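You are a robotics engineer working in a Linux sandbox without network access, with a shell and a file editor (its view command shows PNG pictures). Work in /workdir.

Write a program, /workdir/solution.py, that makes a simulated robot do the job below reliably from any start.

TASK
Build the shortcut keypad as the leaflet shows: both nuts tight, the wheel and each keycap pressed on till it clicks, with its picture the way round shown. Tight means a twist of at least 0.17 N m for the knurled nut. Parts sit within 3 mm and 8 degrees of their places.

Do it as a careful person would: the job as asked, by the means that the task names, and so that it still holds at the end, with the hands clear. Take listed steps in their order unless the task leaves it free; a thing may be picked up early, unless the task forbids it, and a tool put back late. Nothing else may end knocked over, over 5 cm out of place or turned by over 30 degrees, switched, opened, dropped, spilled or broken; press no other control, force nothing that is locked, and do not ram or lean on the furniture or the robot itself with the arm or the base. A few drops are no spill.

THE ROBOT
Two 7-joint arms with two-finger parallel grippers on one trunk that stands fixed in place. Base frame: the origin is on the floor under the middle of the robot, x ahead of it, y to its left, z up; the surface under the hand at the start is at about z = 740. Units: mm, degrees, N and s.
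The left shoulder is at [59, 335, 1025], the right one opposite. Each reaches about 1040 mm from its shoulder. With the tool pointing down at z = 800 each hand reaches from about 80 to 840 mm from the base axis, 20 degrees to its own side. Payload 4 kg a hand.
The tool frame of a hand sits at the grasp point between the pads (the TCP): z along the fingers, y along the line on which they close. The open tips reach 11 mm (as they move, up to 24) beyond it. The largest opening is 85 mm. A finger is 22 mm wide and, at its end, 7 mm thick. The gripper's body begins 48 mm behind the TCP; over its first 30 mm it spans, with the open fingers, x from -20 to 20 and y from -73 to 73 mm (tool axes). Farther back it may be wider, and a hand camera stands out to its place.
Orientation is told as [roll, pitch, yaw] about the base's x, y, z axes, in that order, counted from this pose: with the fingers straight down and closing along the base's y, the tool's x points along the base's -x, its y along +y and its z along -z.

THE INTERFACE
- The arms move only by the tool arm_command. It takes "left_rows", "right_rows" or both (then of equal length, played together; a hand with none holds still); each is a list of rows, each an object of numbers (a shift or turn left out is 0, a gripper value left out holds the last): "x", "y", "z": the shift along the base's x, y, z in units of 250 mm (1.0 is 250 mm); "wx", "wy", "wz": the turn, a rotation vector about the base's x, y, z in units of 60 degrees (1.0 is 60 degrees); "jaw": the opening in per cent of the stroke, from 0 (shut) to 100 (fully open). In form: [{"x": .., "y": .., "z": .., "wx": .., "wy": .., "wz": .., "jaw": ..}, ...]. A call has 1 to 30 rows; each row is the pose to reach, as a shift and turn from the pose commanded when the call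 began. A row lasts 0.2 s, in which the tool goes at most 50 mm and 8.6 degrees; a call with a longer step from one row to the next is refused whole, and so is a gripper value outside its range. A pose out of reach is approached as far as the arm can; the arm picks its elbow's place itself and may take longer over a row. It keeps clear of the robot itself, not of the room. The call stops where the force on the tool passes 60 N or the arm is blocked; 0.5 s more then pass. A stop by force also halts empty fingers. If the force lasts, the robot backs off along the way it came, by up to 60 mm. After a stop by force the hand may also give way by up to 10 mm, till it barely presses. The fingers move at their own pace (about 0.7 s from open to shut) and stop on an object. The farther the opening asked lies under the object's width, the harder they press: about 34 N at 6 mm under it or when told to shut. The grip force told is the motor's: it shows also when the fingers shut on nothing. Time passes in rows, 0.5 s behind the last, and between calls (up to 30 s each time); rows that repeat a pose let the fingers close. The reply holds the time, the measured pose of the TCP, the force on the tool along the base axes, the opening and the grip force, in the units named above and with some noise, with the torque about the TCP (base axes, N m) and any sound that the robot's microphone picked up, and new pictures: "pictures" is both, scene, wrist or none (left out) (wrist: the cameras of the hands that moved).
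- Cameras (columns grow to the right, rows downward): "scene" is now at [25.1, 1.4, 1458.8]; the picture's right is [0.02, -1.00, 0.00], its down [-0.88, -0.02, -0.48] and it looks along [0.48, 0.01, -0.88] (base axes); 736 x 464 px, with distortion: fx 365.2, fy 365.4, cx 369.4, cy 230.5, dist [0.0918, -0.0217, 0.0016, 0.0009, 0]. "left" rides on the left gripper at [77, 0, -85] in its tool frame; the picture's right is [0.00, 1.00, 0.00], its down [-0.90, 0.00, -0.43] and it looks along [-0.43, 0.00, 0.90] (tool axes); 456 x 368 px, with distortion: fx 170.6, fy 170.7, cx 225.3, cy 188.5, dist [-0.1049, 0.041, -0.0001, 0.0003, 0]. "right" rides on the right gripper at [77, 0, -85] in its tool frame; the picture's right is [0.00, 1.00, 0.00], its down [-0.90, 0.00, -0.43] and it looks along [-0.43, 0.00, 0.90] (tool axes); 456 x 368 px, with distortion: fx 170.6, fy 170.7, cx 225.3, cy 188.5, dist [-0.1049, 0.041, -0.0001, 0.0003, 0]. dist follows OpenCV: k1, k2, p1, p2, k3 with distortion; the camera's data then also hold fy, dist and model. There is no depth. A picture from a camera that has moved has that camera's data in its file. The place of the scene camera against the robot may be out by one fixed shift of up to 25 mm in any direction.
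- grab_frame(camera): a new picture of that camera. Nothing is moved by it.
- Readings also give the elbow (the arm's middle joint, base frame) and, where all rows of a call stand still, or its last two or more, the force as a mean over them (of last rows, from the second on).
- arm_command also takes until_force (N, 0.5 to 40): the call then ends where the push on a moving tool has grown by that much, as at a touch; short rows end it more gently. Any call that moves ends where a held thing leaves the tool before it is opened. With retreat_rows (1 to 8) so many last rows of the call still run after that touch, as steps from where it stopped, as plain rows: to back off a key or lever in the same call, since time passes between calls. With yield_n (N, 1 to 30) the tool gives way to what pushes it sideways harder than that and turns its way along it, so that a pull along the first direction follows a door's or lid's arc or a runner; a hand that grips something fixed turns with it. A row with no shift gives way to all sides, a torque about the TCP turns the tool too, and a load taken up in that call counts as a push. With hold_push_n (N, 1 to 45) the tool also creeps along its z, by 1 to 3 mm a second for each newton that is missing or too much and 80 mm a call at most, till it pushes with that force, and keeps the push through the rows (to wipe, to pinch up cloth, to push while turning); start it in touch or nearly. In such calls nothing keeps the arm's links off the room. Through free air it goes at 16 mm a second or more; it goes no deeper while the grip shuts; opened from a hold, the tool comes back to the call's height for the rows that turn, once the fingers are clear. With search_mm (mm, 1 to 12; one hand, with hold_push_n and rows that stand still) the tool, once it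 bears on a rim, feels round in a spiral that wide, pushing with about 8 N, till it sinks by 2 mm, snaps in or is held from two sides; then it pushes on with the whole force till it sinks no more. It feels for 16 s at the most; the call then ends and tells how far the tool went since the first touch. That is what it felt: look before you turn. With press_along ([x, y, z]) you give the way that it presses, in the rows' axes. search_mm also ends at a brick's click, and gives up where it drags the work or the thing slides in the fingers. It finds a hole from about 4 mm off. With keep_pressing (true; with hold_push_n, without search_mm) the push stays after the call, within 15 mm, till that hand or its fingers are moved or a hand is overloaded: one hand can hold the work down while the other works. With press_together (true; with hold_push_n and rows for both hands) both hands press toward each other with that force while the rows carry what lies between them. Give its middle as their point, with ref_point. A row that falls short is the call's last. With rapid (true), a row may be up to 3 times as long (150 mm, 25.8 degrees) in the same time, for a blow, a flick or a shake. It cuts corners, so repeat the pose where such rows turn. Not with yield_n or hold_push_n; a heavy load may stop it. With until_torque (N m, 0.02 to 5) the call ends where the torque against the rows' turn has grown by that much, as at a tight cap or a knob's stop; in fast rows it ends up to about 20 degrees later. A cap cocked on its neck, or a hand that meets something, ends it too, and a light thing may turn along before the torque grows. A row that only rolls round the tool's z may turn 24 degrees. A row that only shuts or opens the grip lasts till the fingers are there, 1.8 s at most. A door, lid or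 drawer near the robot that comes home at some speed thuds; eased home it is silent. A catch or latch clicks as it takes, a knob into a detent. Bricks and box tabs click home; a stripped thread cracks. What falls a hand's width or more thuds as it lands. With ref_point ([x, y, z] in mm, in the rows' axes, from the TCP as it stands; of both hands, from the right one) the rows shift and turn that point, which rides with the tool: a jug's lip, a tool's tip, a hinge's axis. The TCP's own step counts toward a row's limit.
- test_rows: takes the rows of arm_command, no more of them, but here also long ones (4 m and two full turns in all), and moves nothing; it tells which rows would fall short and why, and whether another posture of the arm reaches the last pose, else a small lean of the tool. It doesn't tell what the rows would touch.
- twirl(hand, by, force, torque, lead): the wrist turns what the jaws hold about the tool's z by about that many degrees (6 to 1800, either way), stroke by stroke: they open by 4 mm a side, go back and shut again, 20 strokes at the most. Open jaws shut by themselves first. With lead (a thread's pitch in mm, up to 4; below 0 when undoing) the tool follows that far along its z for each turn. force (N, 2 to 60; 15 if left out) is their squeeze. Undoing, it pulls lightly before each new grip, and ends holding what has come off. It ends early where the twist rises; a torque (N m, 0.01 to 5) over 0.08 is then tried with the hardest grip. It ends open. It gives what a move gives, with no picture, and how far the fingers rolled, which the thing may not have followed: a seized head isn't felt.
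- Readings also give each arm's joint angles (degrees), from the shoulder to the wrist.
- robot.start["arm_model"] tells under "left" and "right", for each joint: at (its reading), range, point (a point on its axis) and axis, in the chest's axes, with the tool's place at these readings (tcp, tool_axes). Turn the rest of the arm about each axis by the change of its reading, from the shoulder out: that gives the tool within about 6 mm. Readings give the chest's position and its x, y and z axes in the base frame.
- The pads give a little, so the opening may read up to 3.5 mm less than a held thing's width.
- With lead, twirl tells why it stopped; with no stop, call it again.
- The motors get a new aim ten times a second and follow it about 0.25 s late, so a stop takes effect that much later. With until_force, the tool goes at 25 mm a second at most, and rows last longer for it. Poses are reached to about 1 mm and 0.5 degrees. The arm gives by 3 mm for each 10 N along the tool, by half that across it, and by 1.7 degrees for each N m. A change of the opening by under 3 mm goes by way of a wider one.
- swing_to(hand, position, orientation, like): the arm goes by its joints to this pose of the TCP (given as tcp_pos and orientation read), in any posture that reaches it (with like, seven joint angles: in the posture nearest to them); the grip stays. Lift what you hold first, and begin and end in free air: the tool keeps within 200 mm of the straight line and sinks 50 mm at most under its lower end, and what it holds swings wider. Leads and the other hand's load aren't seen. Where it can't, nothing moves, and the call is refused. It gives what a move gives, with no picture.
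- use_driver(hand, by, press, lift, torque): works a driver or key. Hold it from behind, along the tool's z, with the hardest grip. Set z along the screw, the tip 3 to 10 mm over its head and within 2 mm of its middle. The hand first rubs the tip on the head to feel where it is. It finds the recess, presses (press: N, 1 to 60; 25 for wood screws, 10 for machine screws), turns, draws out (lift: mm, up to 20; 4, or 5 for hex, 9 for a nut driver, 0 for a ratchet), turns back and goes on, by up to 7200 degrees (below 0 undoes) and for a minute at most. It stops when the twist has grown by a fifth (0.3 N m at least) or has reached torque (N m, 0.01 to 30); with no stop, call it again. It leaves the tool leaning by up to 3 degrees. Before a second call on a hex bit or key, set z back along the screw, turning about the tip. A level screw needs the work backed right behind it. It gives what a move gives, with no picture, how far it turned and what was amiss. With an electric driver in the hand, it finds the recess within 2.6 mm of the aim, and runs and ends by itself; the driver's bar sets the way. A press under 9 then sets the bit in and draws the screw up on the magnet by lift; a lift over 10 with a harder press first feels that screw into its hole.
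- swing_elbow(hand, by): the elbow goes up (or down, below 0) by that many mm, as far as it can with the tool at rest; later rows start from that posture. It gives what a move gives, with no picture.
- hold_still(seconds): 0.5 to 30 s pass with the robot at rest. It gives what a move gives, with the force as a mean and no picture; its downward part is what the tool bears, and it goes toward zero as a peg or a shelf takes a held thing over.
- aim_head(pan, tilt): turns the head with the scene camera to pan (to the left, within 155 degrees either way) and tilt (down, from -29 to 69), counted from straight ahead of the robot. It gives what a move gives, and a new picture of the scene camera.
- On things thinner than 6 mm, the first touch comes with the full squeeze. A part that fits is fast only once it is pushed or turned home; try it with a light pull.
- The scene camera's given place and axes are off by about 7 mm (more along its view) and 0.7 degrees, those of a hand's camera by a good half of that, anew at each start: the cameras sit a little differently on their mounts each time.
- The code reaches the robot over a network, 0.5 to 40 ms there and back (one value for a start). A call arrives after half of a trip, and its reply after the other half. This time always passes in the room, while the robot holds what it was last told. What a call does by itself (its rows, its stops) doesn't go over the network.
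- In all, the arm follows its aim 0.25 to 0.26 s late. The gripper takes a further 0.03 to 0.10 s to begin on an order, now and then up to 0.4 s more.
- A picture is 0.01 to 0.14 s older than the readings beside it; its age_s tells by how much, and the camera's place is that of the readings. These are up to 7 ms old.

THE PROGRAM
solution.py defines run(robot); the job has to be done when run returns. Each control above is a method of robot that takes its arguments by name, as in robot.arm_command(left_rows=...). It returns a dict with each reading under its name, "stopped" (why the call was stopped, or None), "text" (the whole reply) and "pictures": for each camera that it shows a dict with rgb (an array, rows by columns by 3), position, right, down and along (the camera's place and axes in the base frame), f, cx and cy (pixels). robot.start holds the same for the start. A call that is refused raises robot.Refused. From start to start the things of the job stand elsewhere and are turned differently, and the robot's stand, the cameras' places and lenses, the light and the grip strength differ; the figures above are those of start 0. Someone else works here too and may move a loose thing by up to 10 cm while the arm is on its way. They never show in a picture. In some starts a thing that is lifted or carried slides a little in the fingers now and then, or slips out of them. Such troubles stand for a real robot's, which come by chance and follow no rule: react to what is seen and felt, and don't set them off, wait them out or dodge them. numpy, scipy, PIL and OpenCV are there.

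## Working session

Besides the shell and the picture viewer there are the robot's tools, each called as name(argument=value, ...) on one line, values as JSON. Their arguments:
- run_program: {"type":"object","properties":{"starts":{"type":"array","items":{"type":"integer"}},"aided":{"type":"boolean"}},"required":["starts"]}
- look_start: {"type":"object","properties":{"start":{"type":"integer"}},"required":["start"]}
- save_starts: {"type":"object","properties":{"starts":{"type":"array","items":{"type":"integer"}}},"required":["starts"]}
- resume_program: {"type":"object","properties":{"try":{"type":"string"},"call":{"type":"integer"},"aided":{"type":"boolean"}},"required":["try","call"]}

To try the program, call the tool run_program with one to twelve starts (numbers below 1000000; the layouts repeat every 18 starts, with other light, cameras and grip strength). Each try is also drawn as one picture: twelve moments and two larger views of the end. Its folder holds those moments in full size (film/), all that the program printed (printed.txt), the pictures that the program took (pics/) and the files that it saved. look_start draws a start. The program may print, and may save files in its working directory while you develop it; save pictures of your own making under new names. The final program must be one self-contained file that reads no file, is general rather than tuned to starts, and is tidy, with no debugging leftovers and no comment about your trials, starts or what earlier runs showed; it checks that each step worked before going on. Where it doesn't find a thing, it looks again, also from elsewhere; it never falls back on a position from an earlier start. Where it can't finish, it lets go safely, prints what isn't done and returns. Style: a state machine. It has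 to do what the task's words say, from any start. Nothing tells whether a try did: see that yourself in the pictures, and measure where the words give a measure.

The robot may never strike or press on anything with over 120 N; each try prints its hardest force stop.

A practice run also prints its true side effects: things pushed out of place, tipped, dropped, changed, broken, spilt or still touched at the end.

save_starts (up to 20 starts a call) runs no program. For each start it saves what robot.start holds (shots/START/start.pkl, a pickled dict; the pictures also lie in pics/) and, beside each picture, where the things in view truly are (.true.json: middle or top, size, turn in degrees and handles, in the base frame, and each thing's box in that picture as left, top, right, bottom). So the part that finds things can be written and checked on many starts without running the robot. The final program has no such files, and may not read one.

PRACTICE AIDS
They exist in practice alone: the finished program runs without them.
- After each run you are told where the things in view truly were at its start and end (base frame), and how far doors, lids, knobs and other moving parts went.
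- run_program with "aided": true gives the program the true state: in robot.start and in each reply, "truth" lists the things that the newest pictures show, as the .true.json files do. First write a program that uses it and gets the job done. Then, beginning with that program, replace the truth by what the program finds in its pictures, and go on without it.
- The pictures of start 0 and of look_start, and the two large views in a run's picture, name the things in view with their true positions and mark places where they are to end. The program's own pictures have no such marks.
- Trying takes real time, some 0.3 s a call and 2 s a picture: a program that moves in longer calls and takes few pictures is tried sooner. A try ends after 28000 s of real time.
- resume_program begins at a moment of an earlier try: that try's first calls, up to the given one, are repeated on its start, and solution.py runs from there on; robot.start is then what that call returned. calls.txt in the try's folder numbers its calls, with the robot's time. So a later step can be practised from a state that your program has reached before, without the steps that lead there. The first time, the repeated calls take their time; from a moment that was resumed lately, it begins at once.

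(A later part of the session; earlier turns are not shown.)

```bash
cd /workdir/dev; cat mk.py hooks.py; cat src/60_build.py
```

```text
"""mk.py [final] [stop=N] [resume=path/b###.pkl]"""
import sys,glob,pickle
s=''.join(open(f).read() for f in sorted(glob.glob('/workdir/dev/src/*.py')))
o=dict(a.split('=') for a in sys.argv[1:] if '=' in a)
if 'final' not in sys.argv:
    s+=open('/workdir/dev/hooks.py').read()+'\nSTOP=%s\nRESUME=%s\n'%(o.get('stop',99),'_pk.loads(%r)'%open(o['resume'],'rb').read() if 'resume' in o else None)
    if 'extra' in o: s+=open(o['extra']).read()
compile(s,'s','exec'); open('/workdir/solution.py','w').write(s)


# ======== development hooks
import pickle as _pk, time as _tm, traceback as _tb
_SHORT={'keypad case':'case','flat battery':'battery','switch board':'board','key plate':'plate','knurled nut':'nut','keypad wheel':'wheel','keypad leaflet':'leaflet'}
class Spy:
    def __init__(s,r,log): s.r=r; s.start=r.start; s.Refused=r.Refused; s.log=log; s.n=0; s.last=r.start; s.t=0
    def __getattr__(s,n):
        def f(**k):
            s.n+=1
            r=s.last=getattr(s.r,n)(**k); s.t=r.get('time_s',s.t)
            if n=='arm_command':
                d='left' if 'left_rows' in k else 'right'; rows=k[d+'_rows']; p=r[d+'_tcp_pos']
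                heard=[l for l in r['text'].splitlines() if l.startswith('heard')]
                print('    #%d t%.0f %s n%d %s-> %.1f %.1f %.1f y%.1f w%.1f F%s M%s %s %s'%(s.n,s.t,d[0],len(rows),''.join('%s=%s '%(a,b) for a,b in k.items() if 'rows' not in a)+('jaw=%.0f '%(rows[0]['jaw']*.85) if 'jaw' in rows[0] else ''),p[0],p[1],p[2]-740,r[d+'_orientation'][2],r[d+'_grip_width'],r[d+'_force'],r[d+'_ft_torque'],(r['stopped'] or '')[-90:-45],heard or ''),s.near(p) if r[d+'_grasp_force']>5 else '',file=s.log)
            if n=='aim_head':
                pic=r['pictures']['scene']; _pk.dump(dict(pic=pic,truth=r.get('truth'),done=len(s.b.fitted),keypad=s.b.keypad,shift=s.b.head_shift),open('s%03d.pkl'%s.n,'wb'))
            return r
        return f
    def near(s,p):
        T=s.last.get('truth') or []
        if not T: return ''
        t=min(T,key=lambda t:norm(np.array(t['centre'])-p+[0,0,15]))
        return '| %s %s y%.0f tilt%s g%.0f'%(_SHORT.get(t['name'],t['name'].split()[0]),(np.array(t['centre'])-p).round(1),t['yaw'],t['tilt'],max(s.last['left_grasp_force'],s.last['right_grasp_force']))
def run(robot):
    np.set_printoptions(precision=1,suppress=True,linewidth=200)
    log=open('log.txt','w',1); spy=Spy(robot,log)
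    if RESUME: spy.start=robot.hold_still(seconds=.5)
    b=spy.b=Build(spy); cur=['']
    look=Hand.look
    def look2(h):
        v=look(h)
        _pk.dump(dict(pic=v.picture,pose=h.pose,opening=h.opening,mount=h.mount,side=h.side,truth=spy.last.get('truth'),done=len(b.fitted),kind=b.kind and b.kind.name,held=b.held,keypad=b.keypad,part=b.pose,state=cur[0]),open('v%03d_%s.pkl'%(spy.n,cur[0]),'wb'))
        return v
    Hand.look=look2
    play=Hand.play; ml=open('miss.txt','w',1)
    def play2(h,steps,*a,**k):
        want=h.aim+np.array(steps)[-1,:3]; play(h,steps,*a,**k)
        st=norm(np.diff(np.array(steps)[:,:3],axis=0,prepend=0),axis=1)[-1]
        print(spy.n,h.sign,'%.2f'%st,int('until_force' in k),int(bool(h.stopped) or 'hold_push_n' in k),*(h.pose[:3,3]-want).round(2),*h.pose[:3,3],round(h.yaw,1),file=ml)
    Hand.play=play2
    def P(p): return 'None' if p is None else '(%.1f %.1f %.1f y%.1f)'%(*p[:3,3],heading(p))
    def wrapstate(name):
        f=getattr(b,name)
        def g():
            cur[0]=name; t=_tm.process_time()
            if name=='survey':
                _pk.dump(dict(done=len(b.fitted),keypad=b.keypad,shift=b.head_shift,mounts=[(h.mount,h.calibrated) for h in b.hands]),open('b%03d.pkl'%spy.n,'wb'))
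                if len(b.fitted)>=STOP: return None
            try: return f()
            except Setback as e: print('SETBACK',e,file=log); raise
            finally: print('%s done=%d #%d t%.0f %s %s turn=%s part%s keypad%s cpu%.1f'%(name.upper(),len(b.fitted),spy.n,spy.t,b.kind and b.kind.name,b.hand.side,'/'.join(str(a) for i,a in enumerate(b.grip) if i==0 or any(b.grip[i:])),P(b.pose),P(b.keypad),_tm.process_time()-t),file=log)
        setattr(b,name,g)
    for n in 'survey choose calibrate search aim grasp set_aside carry insert lay_down press start_nut run_down tighten check recover inspect retry rejoin feel_nut'.split():
        if hasattr(b,n): wrapstate(n)
    if RESUME:
        b.fitted=STEPS[:RESUME['done']]; b.keypad=RESUME['keypad']; b.head_shift=RESUME['shift']; b.model=keypad_after(b.fitted)
        for h,(m,c) in zip(b.hands,RESUME['mounts']): h.mount,h.calibrated=m,c
        for h in b.hands:
            if h.pose[2,3]<85: b.hand=h; b.mishap=level(h.pose,0)@frame(yaw=90)
    try: b.run()
    except Exception: _tb.print_exc(file=log); print(_tb.format_exc()[-800:])


# ---------------------------------------------------------------- the state machine

PATIENCE = 400      # states that one step may take; a setback counts for twenty
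TWISTS = (0.19, 0.2, 0.22, 0.25)    # N m put on a nut in turn, as far as the fingers hold


class Build:
    """Each state is a method that returns the next state."""

    def __init__(self, robot):
        self.robot = robot
        self.hands = [Hand(robot, "left"), Hand(robot, "right")]
        self.hand = self.hands[0]
        self.planner = Planner(self.hands)
        self.head_shift = np.eye(4)     # corrects the place told for the head camera
        self.landmark = None            # a part that a hand has just measured, for that correction
        self.fitted = []                # the steps that are finished
        self.step = STEPS[0]            # the one in hand
        self.patience = PATIENCE
        self.model = keypad_after([])   # the keypad as it looks now
        self.keypad = None              # and its pose
        self.kind = None                # the part being handled
        self.leads = []                 # places to look for it
        self.pose = None                # where it lies
        self.home = None                # where it last lay flat on the table
        self.mishap = None              # where the hand was when it last lost or missed the part
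        self.tried = []                 # the grasps and lookouts of this step
        self.duds = []                  # where the part was seen but was not to be had
        self.looks = 0                  # how often in a row the hand has aimed at it
        self.grip = Grip(0)             # how the hand takes it
        self.held = None                # its pose in the hand
        self.yaw = 0                    # its yaw on the keypad
        self.misses = 0                 # how often it did not go in
        self.on_stud = False            # whether a nut may be on its stud
        self.rolled = 0.0               # how far a nut has been run down

    def run(self):
        state = self.survey
        while state and self.patience > 0:
            self.patience -= 1
            try:
                state = state()
            except (Setback, self.robot.Refused) as trouble:
                print(f"setback: {trouble}")
                self.patience -= 20
                state = self.recover
        self.finish()

    # ---- helpers

    def open_steps(self):
        return [step for step in STEPS if step not in self.fitted]

    def place(self):
        """The pose that the part is to have; None if it is only to be moved or righted."""
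        if self.kind is not self.step[0]:
            return None
        return self.keypad @ frame(*self.step[1], self.kind.seat)

    def travel(self, goal, jaw=None, hand=None):
        hand = hand or self.hand
        if hand.aim[2] < min(TRAVEL, goal[2, 3]) - 6:
            hand.to_height(min(TRAVEL, goal[2, 3]))
        if tilt(hand.pose) > 2:
            hand.move(level(hand.pose, hand.aim[2]))
        balls = loaded(self.kind) if hand.gripping else hand_balls(max(hand.opening, jaw or 0))
        hand.follow(self.planner.route(hand, goal, balls), jaw)

    def haul(self, goal):
        stations = self.planner.haul(self.hand, self.kind, self.held, goal, self.keypad)
        self.hand.to_height(stations[0, 2], pace=8)
        self.hand.follow(stations)

    def park(self, but=None, clear_of=np.eye(4)):
        """Takes the hands out of the way, farther ahead if the other one is to reach across."""
        for hand in self.hands:
            rest = hand.rest if apart(hand.rest, clear_of) > 215 else frame(140) @ hand.rest
            if hand is not but and norm(hand.aim - rest[:3, 3]) > 20:
                self.travel(rest, hand=hand)

    def look_for_part(self, around):
        """Looks where the part lies, and after a mishap also how; tells whether it is seen."""
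        view = self.hand.look()
        kind = self.step[0] if self.kind.toppled else self.kind
        view.screens += self.planner.scene.leaflet
        view.screens += [(dud @ frame(z=9), kind.bulk(9)) for dud in self.duds
                         if sum(apart(dud, other) < 15 for other in self.duds) > 3]
        if kind is not self.model:
            spare = 0 if kind.blocks else 6     # hides the small parts that are on the keypad
            view.screens.append((self.keypad @ frame(z=spare), self.model.blocks))
        if kind is not self.model and self.mishap is not None:
            seen, self.pose = find_fallen(view, kind, around, self.keypad)
            self.kind = seen or kind
        else:
            self.pose = None if kind.long else find(view, kind, around, 30)
            self.pose = find(view, kind, around, 110) if self.pose is None else self.pose
        return self.pose is not None

    def look_at_keypad(self, model):
        """Gives views of the keypad from one side after another, and measures it in each."""
        hand = self.hand
        spot = moved(self.keypad, [self.step[1][0] / 3, 0, TRAVEL])
        poses = [frame(*spot, heading(hand.pose) + turn) @ frame(ahead)
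                 for ahead, turn in product((45, 0), (0, 45, -45, 90, -90, 180))]
        poses.sort(key=lambda pose: max(self.planner.strain(hand, pose, hand_balls(70)), 2))
        for pose in poses[:3]:
            self.travel(pose, 70)
            view = hand.look()
            seen = find(view, model, self.keypad, 110, 24)
            if seen is not None:
                self.keypad = seen
                yield view

    def reach_down(self, grasp):
        """Brings the open fingers to both sides of a part, gently at the end."""
        hand = self.hand
        hand.move(grasp @ frame(z=50))
        for lift, pace in ((5, 25), (0, 1.5), (0, 1)):
            if not hand.stopped and hand.pose[2, 3] > grasp[2, 3] + 1.2:
                hand.move(grasp @ frame(z=lift), pace, until_force=3)
        if hand.pose[2, 3] > grasp[2, 3] + 3:
            raise Setback(f"the fingers met something on their way to the {self.kind.name}")

    def lower(self, pose, height, pace=25, force=3):
        """Lowers the held part over a pose until it bears; gives the height that it has reached."""
        hand = self.hand
        goal = level(pose, height) @ inv(self.held)
        if norm(goal[:2, 3] - hand.aim[:2]) > 1.5 or norm(turn_between(hand.pose, goal)) > 1.5:
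            hand.move(frame(z=hand.aim[2] - goal[2, 3]) @ goal)
        hand.move(goal, pace, until_force=force)
        return self.height()

    def height(self):
        return (self.hand.pose @ self.held)[2, 3]

    def has_part(self):
        return self.hand.gripping and -4.5 < self.hand.opening - self.kind.grip[1] < 2

    def let_go(self):
        hand = self.hand
        if hand.push > 4:
            hand.stay(int(hand.push / 4), hold_push_n=3)
        if hand.gripping:
            hand.stay(jaw=hand.opening + SLACK)

    def set_down(self, pose):
        self.haul(pose @ inv(self.held))
        self.lower(pose, 8)
        self.lower(pose, -3, pace=1.5)
        self.let_go()

    # ---- states: finding

    def survey(self):
        """Looks over the table with the hands out of the way."""
        self.park()
        pan = (0, 12, -12)[(PATIENCE - self.patience) // 20 % 3]
        picture = self.robot.aim_head(pan=pan, tilt=55)["pictures"]["scene"]
        loose = dict.fromkeys(kind for kind, _ in self.open_steps() if kind.blocks)
        scene = Survey(View(picture, self.head_shift @ camera_pose(picture)),
                       {self.model: self.keypad, **loose})
        if self.landmark and self.landmark[0] in scene.parts:
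            (kind, pose), self.landmark = self.landmark, None
            self.head_shift = frame(*(pose - scene.parts[kind])[:2, 3]) @ self.head_shift
            return self.survey
        if self.planner.scene:
            scene.spots += [spot for spot in self.planner.scene.spots
                            if scene.value(scene.margin, spot[0][:3, 3]) < 9]
        self.planner = Planner(self.hands, scene)
        if self.model not in scene.parts:
            raise Setback("the case is not seen")
        seen = scene.parts[self.model]
        if self.keypad is None or not agree(self.keypad, seen, 15, 4):
            self.keypad = seen
        return self.choose

    def choose(self):
        """Takes up the next step, or first moves a keypad that the hands can hardly reach."""
        scene = self.planner.scene
        self.step = self.open_steps()[0]
        self.kind = self.step[0]
        if (self.planner.awkwardness(self.model, self.keypad) > DETOUR
                and next(self.planner.free_places(self.model), None) is not None):
            self.kind = self.model
        spots = sorted(scene.spots if self.kind.tint else [],
                       key=lambda spot: norm((spot[1] - self.kind.tint) * [0.4, 1, 1]))
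        sweep = [frame(*point) for point in scene.points[30::70, ::70][scene.table[30::70, ::70]]]
        sweep.sort(key=lambda spot: apart(spot, self.keypad))
        self.leads = [spot for spot, _ in spots[:6]] + sweep
        if self.mishap is not None:
            self.leads.insert(0, self.mishap)
        self.pose, self.looks = scene.parts.get(self.kind), 0
        return self.search if self.pose is None else self.aim

    def calibrate(self):
        """Learns how the hand's camera sits by looking at one long part from all sides."""
        hand, parts = self.hand, self.planner.scene.parts
        for kind in (kind for kind in (PLATE, self.model, BOARD) if kind in parts):
            tour, sightings = self.planner.tour(hand, parts[kind]), []
            for pose in tour if len(tour) > 2 else []:
                self.travel(pose, 85)
                view = hand.look()
                seen = find(view, kind, parts[kind], 50, 20, (*FLAT, "z"), (-7, 0, 7))
                sightings += [] if seen is None else [(view, seen)]
            if len(sightings) > 2:
                correction, pose, support = mount_correction(sightings, kind)
                if support > 0.45:
                    hand.mount, hand.calibrated = hand.mount @ correction, True
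                    self.landmark = kind, pose
                    return self.survey
        raise Setback(f"the pictures of the {hand.side} hand do not agree")

    def search(self):
        """Looks for the part from close by, at one likely place after another."""
        if not self.leads:
            self.duds = []
            raise Setback(f"the {self.kind.name} is not found")
        lead = self.leads.pop(0)
        viewpoint = self.planner.viewpoint(lead)
        if viewpoint is None:
            return self.search
        _, self.hand, pose = viewpoint
        self.park(but=self.hand, clear_of=pose)
        if not self.hand.calibrated:
            return self.calibrate
        self.travel(pose if self.mishap is None else frame(z=25) @ pose, 70)
        return self.aim if self.look_for_part(lead) else self.search

    def aim(self):
        """Hovers over the part until two looks agree on where it lies."""
        kind, before = self.kind, self.pose
        way = self.planner.grip(kind, before, self.place(), self.tried)
        if way is None:
            self.duds += [before] * 2
            raise Setback(f"the {kind.name} is out of reach")
        _, self.hand, self.grip = way
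        self.park(but=self.hand, clear_of=before)
        if not self.hand.calibrated:
            return self.calibrate
        jaw = kind.grip[1] + SLACK * (2 if kind.toppled else 1)
        self.travel(hover(kind, before, self.grip), jaw)
        self.looks += 1
        if self.looks < 6 and self.look_for_part(before):
            return self.grasp if self.kind is kind and agree(before, self.pose, 3, 8) else self.aim
        if kind.toppled and apart(before, self.mishap) < 70:
            self.kind, self.pose = kind, before     # a faint outline may show from one side only
            return self.grasp
        self.tried.append(before @ hold(kind, *self.grip))
        self.duds.append(before)
        self.looks = 0
        return self.search

    # ---- states: handling

    def grasp(self):
        """Takes the part, and feels by its width that it has."""
        hand, kind, grip = self.hand, self.kind, self.grip
        above, grasp = hand.pose, self.pose @ hold(kind, *grip)
        self.tried.append(grasp)
        self.duds.append(self.pose)
        self.mishap = None
        self.reach_down(grasp)
        hand.stay(jaw=0)
        if not self.has_part():
            hand.stay(jaw=max(hand.opening, kind.grip[1]) + SLACK)
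            raise Setback(f"the fingers did not close on the {kind.name}")
        self.duds, self.misses = [], 0
        # The fingers centre and square the part, but leave it where it is along them.
        self.held = inv(grasp) @ self.pose
        self.held[:3, 3] = moved(inv(hand.pose), self.pose[:3, 3]) * [1, 0, 1]
        if lies_flat(self.pose):
            self.home = self.pose
        if grip.lean in STOOPS:
            hand.to_height(above[2, 3], pace=8)
            hand.move(above)
        elif grip.lean or not lies_flat(self.pose):
            hand.to_height(hand.aim[2] + LOW, pace=6)
            hand.move(level(hand.pose, hand.aim[2]))
        return self.set_aside if grip.lean or grip.shift or self.place() is None else self.carry

    def set_aside(self):
        """Puts the part where both hands can work on it, a toppled one on its next face."""
        kind, planner = self.kind, self.planner
        held, balls, around = self.held, loaded(kind), planner.neighbours(kind, self.pose)
        if self.grip.lean == TIP[0]:
            length, _, height = kind.size
            held = held @ frame(z=height / 2, pitch=TIP[0] - TIP[1]) @ frame(z=-length / 2)
        for place in planner.free_places(kind):
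            for pose in (place, place @ frame(yaw=180)):
                goal = pose @ inv(held)
                if planner.strain(self.hand, goal, balls) < 0.5 and gap(goal, balls, around) > 5:
                    self.held, self.home = held, pose
                    self.set_down(pose)
                    if kind is self.model:
                        self.keypad = pose
                    else:
                        self.mishap = pose
                    return self.survey
        raise Setback(f"there is no room to set the {kind.name} aside")

    def carry(self):
        """Brings the part beside the keypad, and sees from there how the keypad lies now."""
        hand, kind, planner = self.hand, self.kind, self.planner
        goal = planner.goal(hand, kind, self.grip.turn, self.place())
        if goal is None:
            return self.set_aside
        self.yaw = goal[1]
        over = level(self.place() @ frame(yaw=self.yaw), HIGH) @ inv(self.held)
        approach = planner.approach(hand, kind, over, self.keypad, self.tried)
        if approach is None:
            return self.set_aside
        _, lookout, brink = approach
        self.tried.append(lookout)
        self.haul(lookout)
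        hand.move(lookout)
        view = hand.look()
        view.screens.append((hand.pose @ self.held, kind.blocks or kind.bulk(1)))
        before, seen = self.keypad, find(view, self.model, self.keypad, 110, 24)
        if seen is None:
            raise Setback("the keypad is not where it was")
        self.keypad = level((before + seen) / 2, 0) if agree(before, seen, 1.5, 0.8) else seen
        if not agree(before, seen, 10, 8):
            return self.carry
        self.travel(brink)
        return self.insert

    def insert(self):
        """Feels the part into its frame, over its studs or onto its stem."""
        hand, kind = self.hand, self.kind
        place = self.place() @ frame(yaw=self.yaw)
        self.on_stud = kind is NUT
        self.lower(place, kind.entry + 6)
        self.lower(place, kind.entry - 3, pace=1, force=2)
        for radius in (1.8, 2.6):
            if self.height() > kind.entry - 1.3:
                hand.stir(radius, 4 if kind is WHEEL else 1.5)
        if self.height() > kind.entry - 1.3:
            return self.retry
        return self.start_nut if kind is NUT else self.lay_down if kind.blocks else self.press

    def retry(self):
        """Tries once more after a new look; after that the part may have slid in the fingers."""
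        self.misses, self.on_stud = self.misses + 1, False
        if self.misses > 1:
            raise Setback(f"the {self.kind.name} does not go in")
        return self.carry

    def lay_down(self):
        """Lets the battery, the board or the plate down onto its seat."""
        hand, kind = self.hand, self.kind
        hand.to_height(kind.seat - 4 - self.held[2, 3], pace=2, until_force=3)
        if self.height() > kind.seat + 1:
            hand.stir(1, 4)
        if not -2.8 < self.height() - kind.seat < 1.3:
            return self.retry
        self.let_go()
        self.keypad = self.keypad @ frame(yaw=self.yaw)
        return self.check

    def press(self):
        """Presses a keycap or the wheel on until it clicks."""
        hand = self.hand
        hand.clicked = False
        for force in (14, 16, 19, 22):
            if not hand.gripping:
                hand.stay(jaw=0)
            hand.stay(8, hold_push_n=force)
            if hand.clicked:
                self.let_go()
            if hand.clicked:
                return self.check
        raise Setback(f"the {self.kind.name} does not click")

    def start_nut(self):
        """Pushes the nut down to where the thread begins."""
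        self.hand.stay(8, hold_push_n=4)
        if self.height() < NUT.seat + 1.5:
            return self.retry
        self.pose, self.rolled = self.hand.pose @ self.held, 0.0
        return self.run_down

    def rejoin(self):
        """After a setback, goes back to the stud to feel whether the nut is on it."""
        hand, self.on_stud = self.hand, False
        if next(self.look_at_keypad(self.model), None) is None:
            raise Setback("the keypad is not where it was")
        self.pose, self.rolled = self.place() @ frame(z=5), 0.0
        way = self.planner.grip(NUT, self.pose, None, hands=[hand])
        if way is None:
            raise Setback("the stud is out of reach")
        grasp = self.pose @ hold(NUT, way[2].turn)
        self.travel(level(grasp, TRAVEL + 20), NUT.grip[1] + SLACK)
        self.reach_down(grasp)
        return self.run_down

    def regrip_nut(self, spare=0):
        """Winds the wrist back, all but a spare angle, and grips anew; gives the stroke left."""
        hand = self.hand
        self.let_go()
        axis = frame(*self.pose[:3, 3], hand.neutral(self.pose[:2, 3]))
        first, last = self.planner.stroke(hand, axis @ hold(NUT, 0))
        first -= spare
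        hand.roll(first - (hand.yaw - hand.neutral(hand.aim)), 23)
        hand.move(axis @ hold(NUT, first), pace=2)
        hand.stay(jaw=0)
        if not self.has_part():
            raise Setback("the nut is not between the fingers")
        self.on_stud = True
        return first - last

    def run_down(self):
        """One stroke on the nut. The hand pushes down, which keeps the case from turning along."""
        hand = self.hand
        stroke = self.regrip_nut()
        before = hand.pose[2, 3], hand.yaw
        hand.stay(2, hold_push_n=5)
        hand.roll(-stroke, 9, hold_push_n=5, until_torque=0.13)
        self.pose[2, 3] = max(self.pose[2, 3] + hand.pose[2, 3] - before[0], NUT.seat)
        self.rolled += before[1] - hand.yaw
        if self.rolled > 3600:
            self.on_stud = False
            raise Setback("the nut turns without getting tight")
        return self.tighten if hand.stopped else self.run_down

    def tighten(self):
        """Turns the nut slowly until it bears one twist after another, each on other knurls."""
        hand, tight = self.hand, False
        for count, twist in enumerate(TWISTS):
            self.regrip_nut(7 * count)
            preload = []
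            for _ in range(3):
                hand.stay(hold_push_n=5)
                preload.append(hand.twist)
            hand.roll(-24, 1, hold_push_n=5, until_torque=twist - min(float(np.mean(preload)), 0))
            tight |= "torque" in hand.stopped
        self.let_go()
        self.patience -= 20
        return self.feel_nut if tight else self.run_down

    def feel_nut(self):
        """Feels for the nut's top. One that has jammed above its seat is eased back."""
        hand = self.hand
        top = NUT.seat + NUT.size[2] + overhang(12)
        hand.to_height(top + 18)
        hand.stay(jaw=12)
        hand.to_height(top - 4, pace=1.5, until_force=3)
        error = hand.pose[2, 3] - top
        hand.to_height(top + 18)
        if abs(error) < 2.5:
            return self.check
        hand.stay(jaw=NUT.grip[1] + SLACK)
        self.regrip_nut(60)
        hand.roll(60, 6, hold_push_n=5)
        raise Setback("the nut is not down on its seat")

    # ---- states: checking and ending

    def check(self):
        """Sees whether the new part sits on its place, and the earlier keycaps still do."""
        steps = [step for step in STEPS if step in self.fitted or step is self.step]
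        unseen = [step for step in steps if step is self.step or step[0] in CAPS]
        for view in self.look_at_keypad(keypad_after(steps)):
            unseen = [step for step in unseen if not in_place(view, self.keypad, *step)]
            if not unseen:
                break
        self.fitted = [step for step in steps if step not in unseen]
        self.model = keypad_after(self.fitted)
        if unseen:
            raise Setback(f"the {unseen[0][0].name} is not seen on its place")
        self.patience, self.mishap, self.on_stud = PATIENCE, None, False
        self.tried, self.duds = [], []
        return self.survey if self.open_steps() else None

    def free_hand(self):
        """A part goes back to where it lay, or else straight down; a nut stays on its stud."""
        hand, home = self.hand, self.home
        hand.stay(3)
        if self.has_part() and not self.on_stud and home is not None:
            self.home = None        # a way back that fails is not taken twice
            self.set_down(home)
            self.home = home
        elif hand.gripping and hand.opening > 1 and hand.push < 2:
            hand.to_height(overhang(hand.opening) + 1, pace=2, until_force=2)
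        self.let_go()

    def recover(self):
        if self.mishap is None:     # turned, so that a toppled part is next tried crosswise
            self.mishap = level(self.hand.pose, 0) @ frame(yaw=90)
        self.free_hand()
        return self.rejoin if self.on_stud else self.survey

    def finish(self):
        try:
            self.free_hand()
            self.park()
        except (Setback, self.robot.Refused) as trouble:
            print(f"the hands could not be cleared: {trouble}")
        missing = [kind.name for kind, _ in self.open_steps()]
        print("not done: " + ", ".join(missing) if missing else "the keypad is built")


def run(robot):
    Build(robot).run()
```

```bash
cd /workdir/dev; cat src/10_geometry.py src/20_parts.py src/30_view.py
```

```text
"""Builds the shortcut keypad of the leaflet: battery, board, plate, two nuts, eight caps, wheel.

Lengths are in mm and angles in degrees. Poses are 4 x 4 matrices in the base frame, with
heights counted from the table top. A part's frame lies in the middle of its underside. The
keypad's x axis points to the wheel. A hand's frame lies at the TCP with z up and y along the
closing line; its camera rides on the -x side.
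"""
import re
from collections import namedtuple
from dataclasses import dataclass, field, replace
from itertools import permutations, product

import cv2
import numpy as np
from numpy.linalg import inv, norm
from scipy.ndimage import (binary_opening, distance_transform_edt, gaussian_filter,
                           gaussian_filter1d, label, maximum_filter)
from scipy.optimize import least_squares
from scipy.spatial import cKDTree
from scipy.spatial.transform import Rotation

TABLE = 740.0


class Setback(Exception):
    """A step did not work out; the text says what was seen or felt."""


# ---------------------------------------------------------------- geometry

def frame(x=0.0, y=0.0, z=0.0, yaw=0.0, pitch=0.0, roll=0.0):
    pose = np.eye(4)
    pose[:3, :3] = Rotation.from_euler("xyz", [roll, pitch, yaw], degrees=True).as_matrix()
    pose[:3, 3] = x, y, z
    return pose


def moved(pose, points):
    return np.asarray(points, float) @ pose[:3, :3].T + pose[:3, 3]


def heading(pose):
    return np.degrees(np.arctan2(pose[1, 0], pose[0, 0]))


def level(pose, z):
    """The pose set upright at height z."""
    return frame(pose[0, 3], pose[1, 3], z, heading(pose))


def tilt(pose):
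    return norm(turn_between(pose, level(pose, 0)))


def lies_flat(pose):
    return abs(pose[2, 3]) < 3 and tilt(pose) < 3


def apart(a, b):
    return norm(a[:2, 3] - b[:2, 3])


def wrap(angle, period=360.0):
    return (angle + period / 2) % period - period / 2


def turn_between(a, b):
    """The rotation vector that takes pose a to pose b."""
    return Rotation.from_matrix(b[:3, :3] @ a[:3, :3].T).as_rotvec(degrees=True)


def agree(a, b, distance, angle):
    return apart(a, b) < distance and norm(turn_between(a, b)) < angle


def lattice(half_x, half_y, step):
    """A grid of points in the plane z = 0, indexed [x, y], with the origin in its middle."""
    nx, ny = int(half_x / step), int(half_y / step)
    x, y = np.mgrid[-nx:nx + 1, -ny:ny + 1] * float(step)
    return np.dstack([x, y, 0 * x])


def block(x, y, length, width, bottom, top):
    return [[x - length / 2, y - width / 2, bottom], [x + length / 2, y + width / 2, top]]


def screened(points, eye, blocks):
    """Tells for each point whether one of the blocks lies between it and the eye."""
    def crossed(origins, low, high):
        ray = eye - origins + 1e-9
        a, b = (low + 0.02 - origins) / ray, (high - 0.02 - origins) / ray
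        enter, leave = np.minimum(a, b).max(-1), np.maximum(a, b).min(-1)
        return (leave > np.maximum(enter, 0)) & (enter < 1)

    blocks = np.reshape(blocks, (-1, 2, 3))
    hit = crossed(points, blocks[:, 0].min(0, initial=0), blocks[:, 1].max(0, initial=0))
    hit[hit] = np.any([crossed(points[hit], *corners) for corners in blocks], 0)
    return hit


def gap(pose, balls, solids):
    """The least distance from balls (x, y, z, radius) riding on a pose to (pose, blocks) solids."""
    least = 1000.0
    for place, blocks in solids:
        points = moved(inv(place) @ pose, balls[:, :3])[:, None]
        low, high = np.array(blocks, float).transpose(1, 0, 2)
        distance = norm(points - np.clip(points, low, high), axis=2) - balls[:, 3:]
        least = min(least, distance.min())
    return least


# ---------------------------------------------------------------- the parts

def disc(x, y, radius):
    """Flat shapes are functions that give each point's distance from the shape, below 0 inside."""
    return lambda p: np.hypot(p[..., 0] - x, p[..., 1] - y) - radius


def ring(x, y, radius, width):
    return lambda p: np.abs(disc(x, y, radius)(p)) - width / 2


def polygon(*corners):
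    corners = np.array(corners, float)
    normals = (np.roll(corners, -1, 0) - corners)[:, ::-1] * [1, -1]
    normals /= norm(normals, axis=1, keepdims=True)
    normals *= np.sign(((corners - corners.mean(0)) * normals).sum(1, keepdims=True))
    return lambda p: ((p[..., None, :2] - corners) * normals).sum(-1).max(-1)


def bar(x0, y0, x1, y1, width):
    a, b, side = np.array([[x0, y0], [x1, y1], [y0 - y1, x1 - x0]], float)
    side *= width / 2 / norm(side)
    return polygon(a + side, b + side, b - side, a - side)


def square(x, y, side):
    return bar(x - side / 2, y, x + side / 2, y, side)


def box_rim(x, y, length, width, z):
    """Rims are arrays of points on an edge with their tangents: x, y, z, dx, dy, dz."""
    rim = []
    for side in (-1, 1):
        rim += [(x + t, y + side * width / 2, z, 1, 0, 0) for t in spaced(length)]
        rim += [(x + side * length / 2, y + t, z, 0, 1, 0) for t in spaced(width)]
    return np.array(rim, float)


def spaced(length):
    return np.linspace(-0.5, 0.5, int(length / 2.1)) * (length - 3.6)


def round_rim(x, y, diameter, z):
    angle = np.linspace(0, 2 * np.pi, max(int(2 * diameter), 16), endpoint=False)
    c, s = np.cos(angle), np.sin(angle)
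    return np.c_[x + diameter / 2 * c, y + diameter / 2 * s, z + 0 * c, -s, c, 0 * c]


@dataclass(eq=False)
class Kind:
    """What a part looks like, how it is held and how it goes on."""
    name: str
    size: tuple             # length, width, height
    period: float           # the turn after which it looks the same; 0 if it is round
    face: tuple             # half length, half width and height of the patch with its pattern
    pattern: list           # (shade, shape), painted in this order on shade 0
    contrast: tuple         # the weights of red, green and blue that bring the pattern out
    grip: tuple             # where along x it is held, its width there, height of the fingertips
    shifts: tuple = ()      # how far along x from there it can also be held
    entry: float = 0.0      # height of its underside where it first meets the keypad
    seat: float = 0.0       # height of its underside when it is home
    tint: tuple = None      # its lightness, redness and yellowness against the table
    least: float = 0.4      # the least quality of a fit that counts as a find
    toppled: bool = False
    rims: list = field(default_factory=list)
    blocks: list = field(default_factory=list)

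    @property
    def long(self):
        return self.size[0] > 100

    @property
    def coloured(self):
        return abs(sum(self.contrast)) < 0.1

    def bulk(self, margin=0.0):
        length, width, height = self.size
        return [block(0, 0, length + 2 * margin, width + 2 * margin, 0, height)]


LIGHT, DARK = (0.33, 0.33, 0.33), (-0.33, -0.33, -0.33)
RED, GREEN, BLUE = (1.0, -1.0, 0.0), (-0.6, 1.0, -0.4), (-0.5, -0.5, 1.0)
YELLOW, GOLD = (0.5, 0.5, -1.0), (1.0, 0.0, -0.55)
KEYS = [(x, y) for y in (17, -17) for x in (-50, -27, -4, 19)]
STUDS = [(-83, 0), (83, 0)]
SHAFT = (49, 0)

CASE = Kind(
    "case", (190, 58, 43), 180, (106, 41, 13),
    [(1, bar(-97, 0, 97, 0, 62)), (0, bar(-28.3, 0, 28.3, 0, 29)), (1, bar(-25.3, 0, 25.3, 0, 23))],
    BLUE, (0, 58, 5),
    rims=[box_rim(0, 0, 189.6, 57.7, 19), box_rim(0, 0, 189.6, 57.7, 0),
          box_rim(0, 0, 132, 52, 19), box_rim(0, 0, 132, 52, 7.1)]
    + [round_rim(*stud, 4.4, 42.5) for stud in STUDS],
    blocks=[block(0, 0, 189.6, 57.7, 0, 7.1)]
    + [block(0, side * 27.42, 189.6, 2.85, 0, 19) for side in (-1, 1)]
    + [block(side * 80.4, 0, 28.8, 57.7, 0, 19) for side in (-1, 1)]
    + [block(*stud, 8, 8, 0, 42.5) for stud in STUDS])
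BATTERY = Kind(
    "battery", (50, 22, 11.3), 180, (30, 15, 11.3),
    [(1, bar(side * 20.5, 0, side * 25, 0, 22)) for side in (-1, 1)], YELLOW, (0, 22, 3),
    shifts=(-17, 17), entry=10, seat=7.2, tint=(0.56, 0.01, 0.01), least=0.5,
    rims=[box_rim(0, 0, 50, 22, 11.3), box_rim(0, 0, 50, 22, 0)],
    blocks=[block(0, 0, 50, 22, 0, 11.3)])
BOARD = Kind(
    "board", (190, 58, 22), 360, (103, 37, 3),
    [(1, bar(-95, 0, 95, 0, 58)), (0, square(*SHAFT, 11))]
    + [(-0.3, square(*key, 15)) for key in KEYS], GREEN, (-4, 48, 2.2),
    shifts=(-46, -23, 23), entry=42.5, seat=19,
    rims=[box_rim(0, 0, 190, 58, 1.65), box_rim(0, 0, 190, 58, 0),
          box_rim(*SHAFT, 10, 10, 11.4), round_rim(*SHAFT, 6, 22)]
    + [round_rim(*stud, 7.3, 1.65) for stud in STUDS]
    + [box_rim(*key, side, side, z) for key in KEYS
       for side, z in ((13.6, 1.65), (13.6, 9.4), (7, 13.5))],
    blocks=[block(0, 0, 190, 58, 0, 1.65), block(*SHAFT, 6, 6, 1, 22)]
    + [block(*key, side, side, 1, z) for key in KEYS
       for side, z in ((13.6, 9.4), (10, 13.2), (5, 17))])
PLATE = Kind(
    "plate", (190, 58, 8), 360, (103, 37, 8),
    [(1, bar(-95, 0, 95, 0, 58)), (-0.5, square(*SHAFT, 12.8))]
    + [(-0.5, square(*key, 14.7)) for key in KEYS], LIGHT, (0, 58, 1),
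    shifts=(-66, -44, -22, 22, 44, 66), entry=42.5, seat=20.8,
    rims=[box_rim(0, 0, 190.3, 58.3, 8), box_rim(0, 0, 190, 58, 0), box_rim(*SHAFT, 12.8, 12.8, 8)]
    + [round_rim(*stud, 6.4, 8) for stud in STUDS]
    + [box_rim(*key, 14.7, 14.7, 8) for key in KEYS],
    blocks=[block(0, 0, 190, 58, 0, 8)])
NUT = Kind(
    "nut", (23, 23, 16), 0, (14, 14, 16), [(1, disc(0, 0, 11.4)), (-1, disc(0, 0, 3.1))],
    LIGHT, (0, 22.8, 4.5), entry=42.5, seat=28.8, tint=(0.2, 0.03, 0.06), least=0.62,
    rims=[round_rim(0, 0, 22.8, 16), round_rim(0, 0, 6.1, 16)])
WHEEL = Kind(
    "wheel", (22, 22, 17), 0, (14, 14, 16.5), [(1, disc(0, 0, 10.6))],
    GOLD, (0, 22, 4), entry=41.5, seat=30.8, tint=(-0.67, 0.2, 0.7),
    rims=[round_rim(0, 0, 21, 16.3)])

# The leaflet leans back on its stand; its frame lies in the middle of its foot.
SHEET = frame(roll=63) @ frame(y=148.5)
SHEET_RIM = box_rim(0, 0, 420, 297, 0)[::3]
LEAFLET = Kind(
    "leaflet", (420, 135, 265), 360, (240, 30, 0), [(1, bar(-212, 30, 212, 30, 60))], LIGHT, None,
    rims=[np.c_[moved(SHEET, SHEET_RIM[:, :3]), SHEET_RIM[:, 3:] @ SHEET[:3, :3].T]])


def keycap(colour, tint, contrast, *icon):
    half = 7 if sum(contrast) > 0 else 6.3
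    return Kind(colour + " keycap", (18, 18, 12.6), 360, (half, half, 12.6),
                [(1, shape) for shape in icon], contrast, (0, 18, 1.5),
                entry=36, seat=32.6, tint=tint, least=0.45)


# In the order of KEYS: back, forward, drop, magnifier; house, tick, flag, heart.
CAPS = [
    keycap("red", (-0.47, 0.68, 0.48), LIGHT,
           bar(5.6, 0, -1, 0, 3.6), polygon((0, 5.3), (-6.05, 0), (0, -5.3))),
    keycap("green", (-0.47, -0.36, 0.15), LIGHT,
           bar(-5.6, 0, 1, 0, 3.6), polygon((0, 5.3), (6.05, 0), (0, -5.3))),
    keycap("yellow", (-0.18, 0.18, 1.04), DARK,
           disc(0, -2, 3.35), polygon((-2.75, -0.4), (2.75, -0.4), (0, 5.7))),
    keycap("blue", (-0.31, -0.22, -0.48), (1.3, 0.0, -0.3),
           ring(-1.7, 1.7, 3.35, 2.05), bar(0.65, -0.65, 5.45, -5.45, 2.15)),
    keycap("white", (0.18, 0.03, 0.08), DARK,
           bar(0, -5, 0, 1, 7.15), polygon((-5.5, 0.25), (5.5, 0.25), (0, 5.5))),
    keycap("black", (-0.75, 0.05, 0.09), LIGHT,
           bar(-5.15, 0.2, -1.1, -4.15, 2.15), bar(-1.7, -4.35, 5.55, 5.1, 2.15)),
    keycap("orange", (-0.39, 0.51, 0.79), (-1.0, 0.0, 0.0),
           bar(-3.45, -5.6, -3.45, 5.6, 0.95), polygon((-3.45, 5.6), (4.95, 2.3), (-3.45, -0.85))),
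    keycap("purple", (-0.21, 0.24, -0.24), LIGHT,
           disc(2.8, 1.8, 3.25), disc(-2.8, 1.8, 3.25), disc(0, 0, 2),
           polygon((-6.25, 0.6), (6.25, 0.6), (0, -6.4))),
]


def toppled(kind, top, period, contrast, *pattern, rims=()):
    """A small part upside down, or on its side with its top towards -x, as seen from above."""
    width, _, height = kind.size
    length = width + height - top
    return replace(kind, size=(length, width, top), face=(length / 2 + 5, width / 2 + 5, top),
                   period=period, contrast=contrast, pattern=pattern, rims=rims,
                   grip=(0, kind.grip[1], 1.5), least=kind.least if rims else 0.2, toppled=True)


def toppled_cap(cap):
    lightness, *colour = cap.tint
    body = LIGHT if lightness > 0 else DARK
    if norm(colour) > 0.2:
        body = colour / norm(colour) @ [RED, YELLOW]
    socket = (2 if body is DARK else 0.3, square(0, 0, 4.5))
    return [toppled(cap, 18, 180, body, (1, bar(-5.8, 0, 5.8, 0, 18))),
            toppled(cap, 12.6, 90, body, (1, square(0, 0, 18)), socket)]


TOPPLED = {
    NUT: [toppled(NUT, 23, 180, LIGHT, (1, bar(-6.3, 0, 6.3, 0, 21))),
          toppled(NUT, 16, 0, LIGHT, *NUT.pattern,
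                  rims=[round_rim(0, 0, 22.8, 12), round_rim(0, 0, 6.1, 16)])],
    WHEEL: [toppled(WHEEL, 22, 360, GOLD,
                    (1, bar(-8.5, 0, 0, 0, 19)), (-0.7, bar(-4.5, 0, 8.5, 0, 21))),
            toppled(WHEEL, 17, 0, DARK, (1, disc(0, 0, 11)), (2, disc(0, 0, 3.2)))],
    **{cap: toppled_cap(cap) for cap in CAPS}}

# The leaflet's steps: each part with its place on the keypad.
STEPS = ([(BATTERY, (0, 0)), (BOARD, (0, 0)), (PLATE, (0, 0))] + [(NUT, stud) for stud in STUDS]
         + [(CAPS[i], KEYS[i]) for i in (0, 1, 4, 5, 2, 6, 3, 7)] + [(WHEEL, SHAFT)])


def keypad_after(steps):
    """The case with the parts of these steps on it, as one part."""
    steps = [(CASE, (0, 0)), *steps]
    cover = max(i for i, (kind, _) in enumerate(steps) if kind.long)
    top = steps[cover][0]
    blocks = [corners + [*place, kind.seat] for kind, place in steps
              for corners in np.array(kind.blocks or kind.bulk())]
    rims = [rim + [*place, kind.seat, 0, 0, 0] for kind, place in steps[cover:]
            for rim in kind.rims]
    keypad = replace(top, name="keypad", size=(190, 58, 48), grip=CASE.grip, rims=rims,
                     blocks=blocks, face=(*top.face[:2], top.face[2] + top.seat))
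    caps = [(kind.tint, square(*place, 20)) for kind, place in steps if kind in CAPS]
    if len(caps) > 5:       # they hide so much of the plate that their colours are the better mark
        return replace(keypad, contrast=RED, face=(75, 37, 41),
                       pattern=[(3 * tint[1], shape) for tint, shape in caps])
    marks = [(2 * tint[0] + 0.3, shape) for tint, shape in caps]
    if steps[-1][0] is BATTERY:
        marks = [(-1, bar(-26, 0, 26, 0, 24)), (0, bar(-21, 0, 21, 0, 26))]
    return replace(keypad, pattern=top.pattern + marks)


# ---------------------------------------------------------------- seeing

class View:
    """A picture, the pose of its camera, and the (pose, blocks) solids that hide parts of it."""

    def __init__(self, picture, pose, screens=()):
        self.picture, self.pose, self.screens = picture, pose, list(screens)
        self.rgb = np.asarray(picture["rgb"], np.float32)

    def pixels(self, points):
        lens = self.picture
        x, y, z = np.moveaxis(moved(inv(self.pose), points), -1, 0)
        x, y = x / np.maximum(z, 1.0), y / np.maximum(z, 1.0)
        k1, k2, p1, p2, k3 = lens["dist"]
        r = np.minimum(x * x + y * y, 4.0)
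        gain = 1 + r * (k1 + r * (k2 + r * k3))
        u = x * gain + 2 * p1 * x * y + p2 * (r + 2 * x * x)
        v = y * gain + 2 * p2 * x * y + p1 * (r + 2 * y * y)
        return np.stack([lens["f"] * u + lens["cx"], lens["fy"] * v + lens["cy"]], -1) - 0.5

    def sees(self, points):
        pixels = self.pixels(points)
        seen = ((pixels > 3) & (pixels < np.array(self.rgb.shape[1::-1]) - 4)).all(-1)
        for place, blocks in self.screens:
            local = inv(place)
            seen &= ~screened(moved(local, points), moved(local, self.pose[:3, 3]), blocks)
        return seen

    def sample(self, pixels):
        return cv2.remap(self.rgb, pixels.astype(np.float32), None, cv2.INTER_CUBIC,
                         borderMode=cv2.BORDER_REPLICATE).clip(0)

    def colours(self, points):
        return self.sample(self.pixels(points))
```

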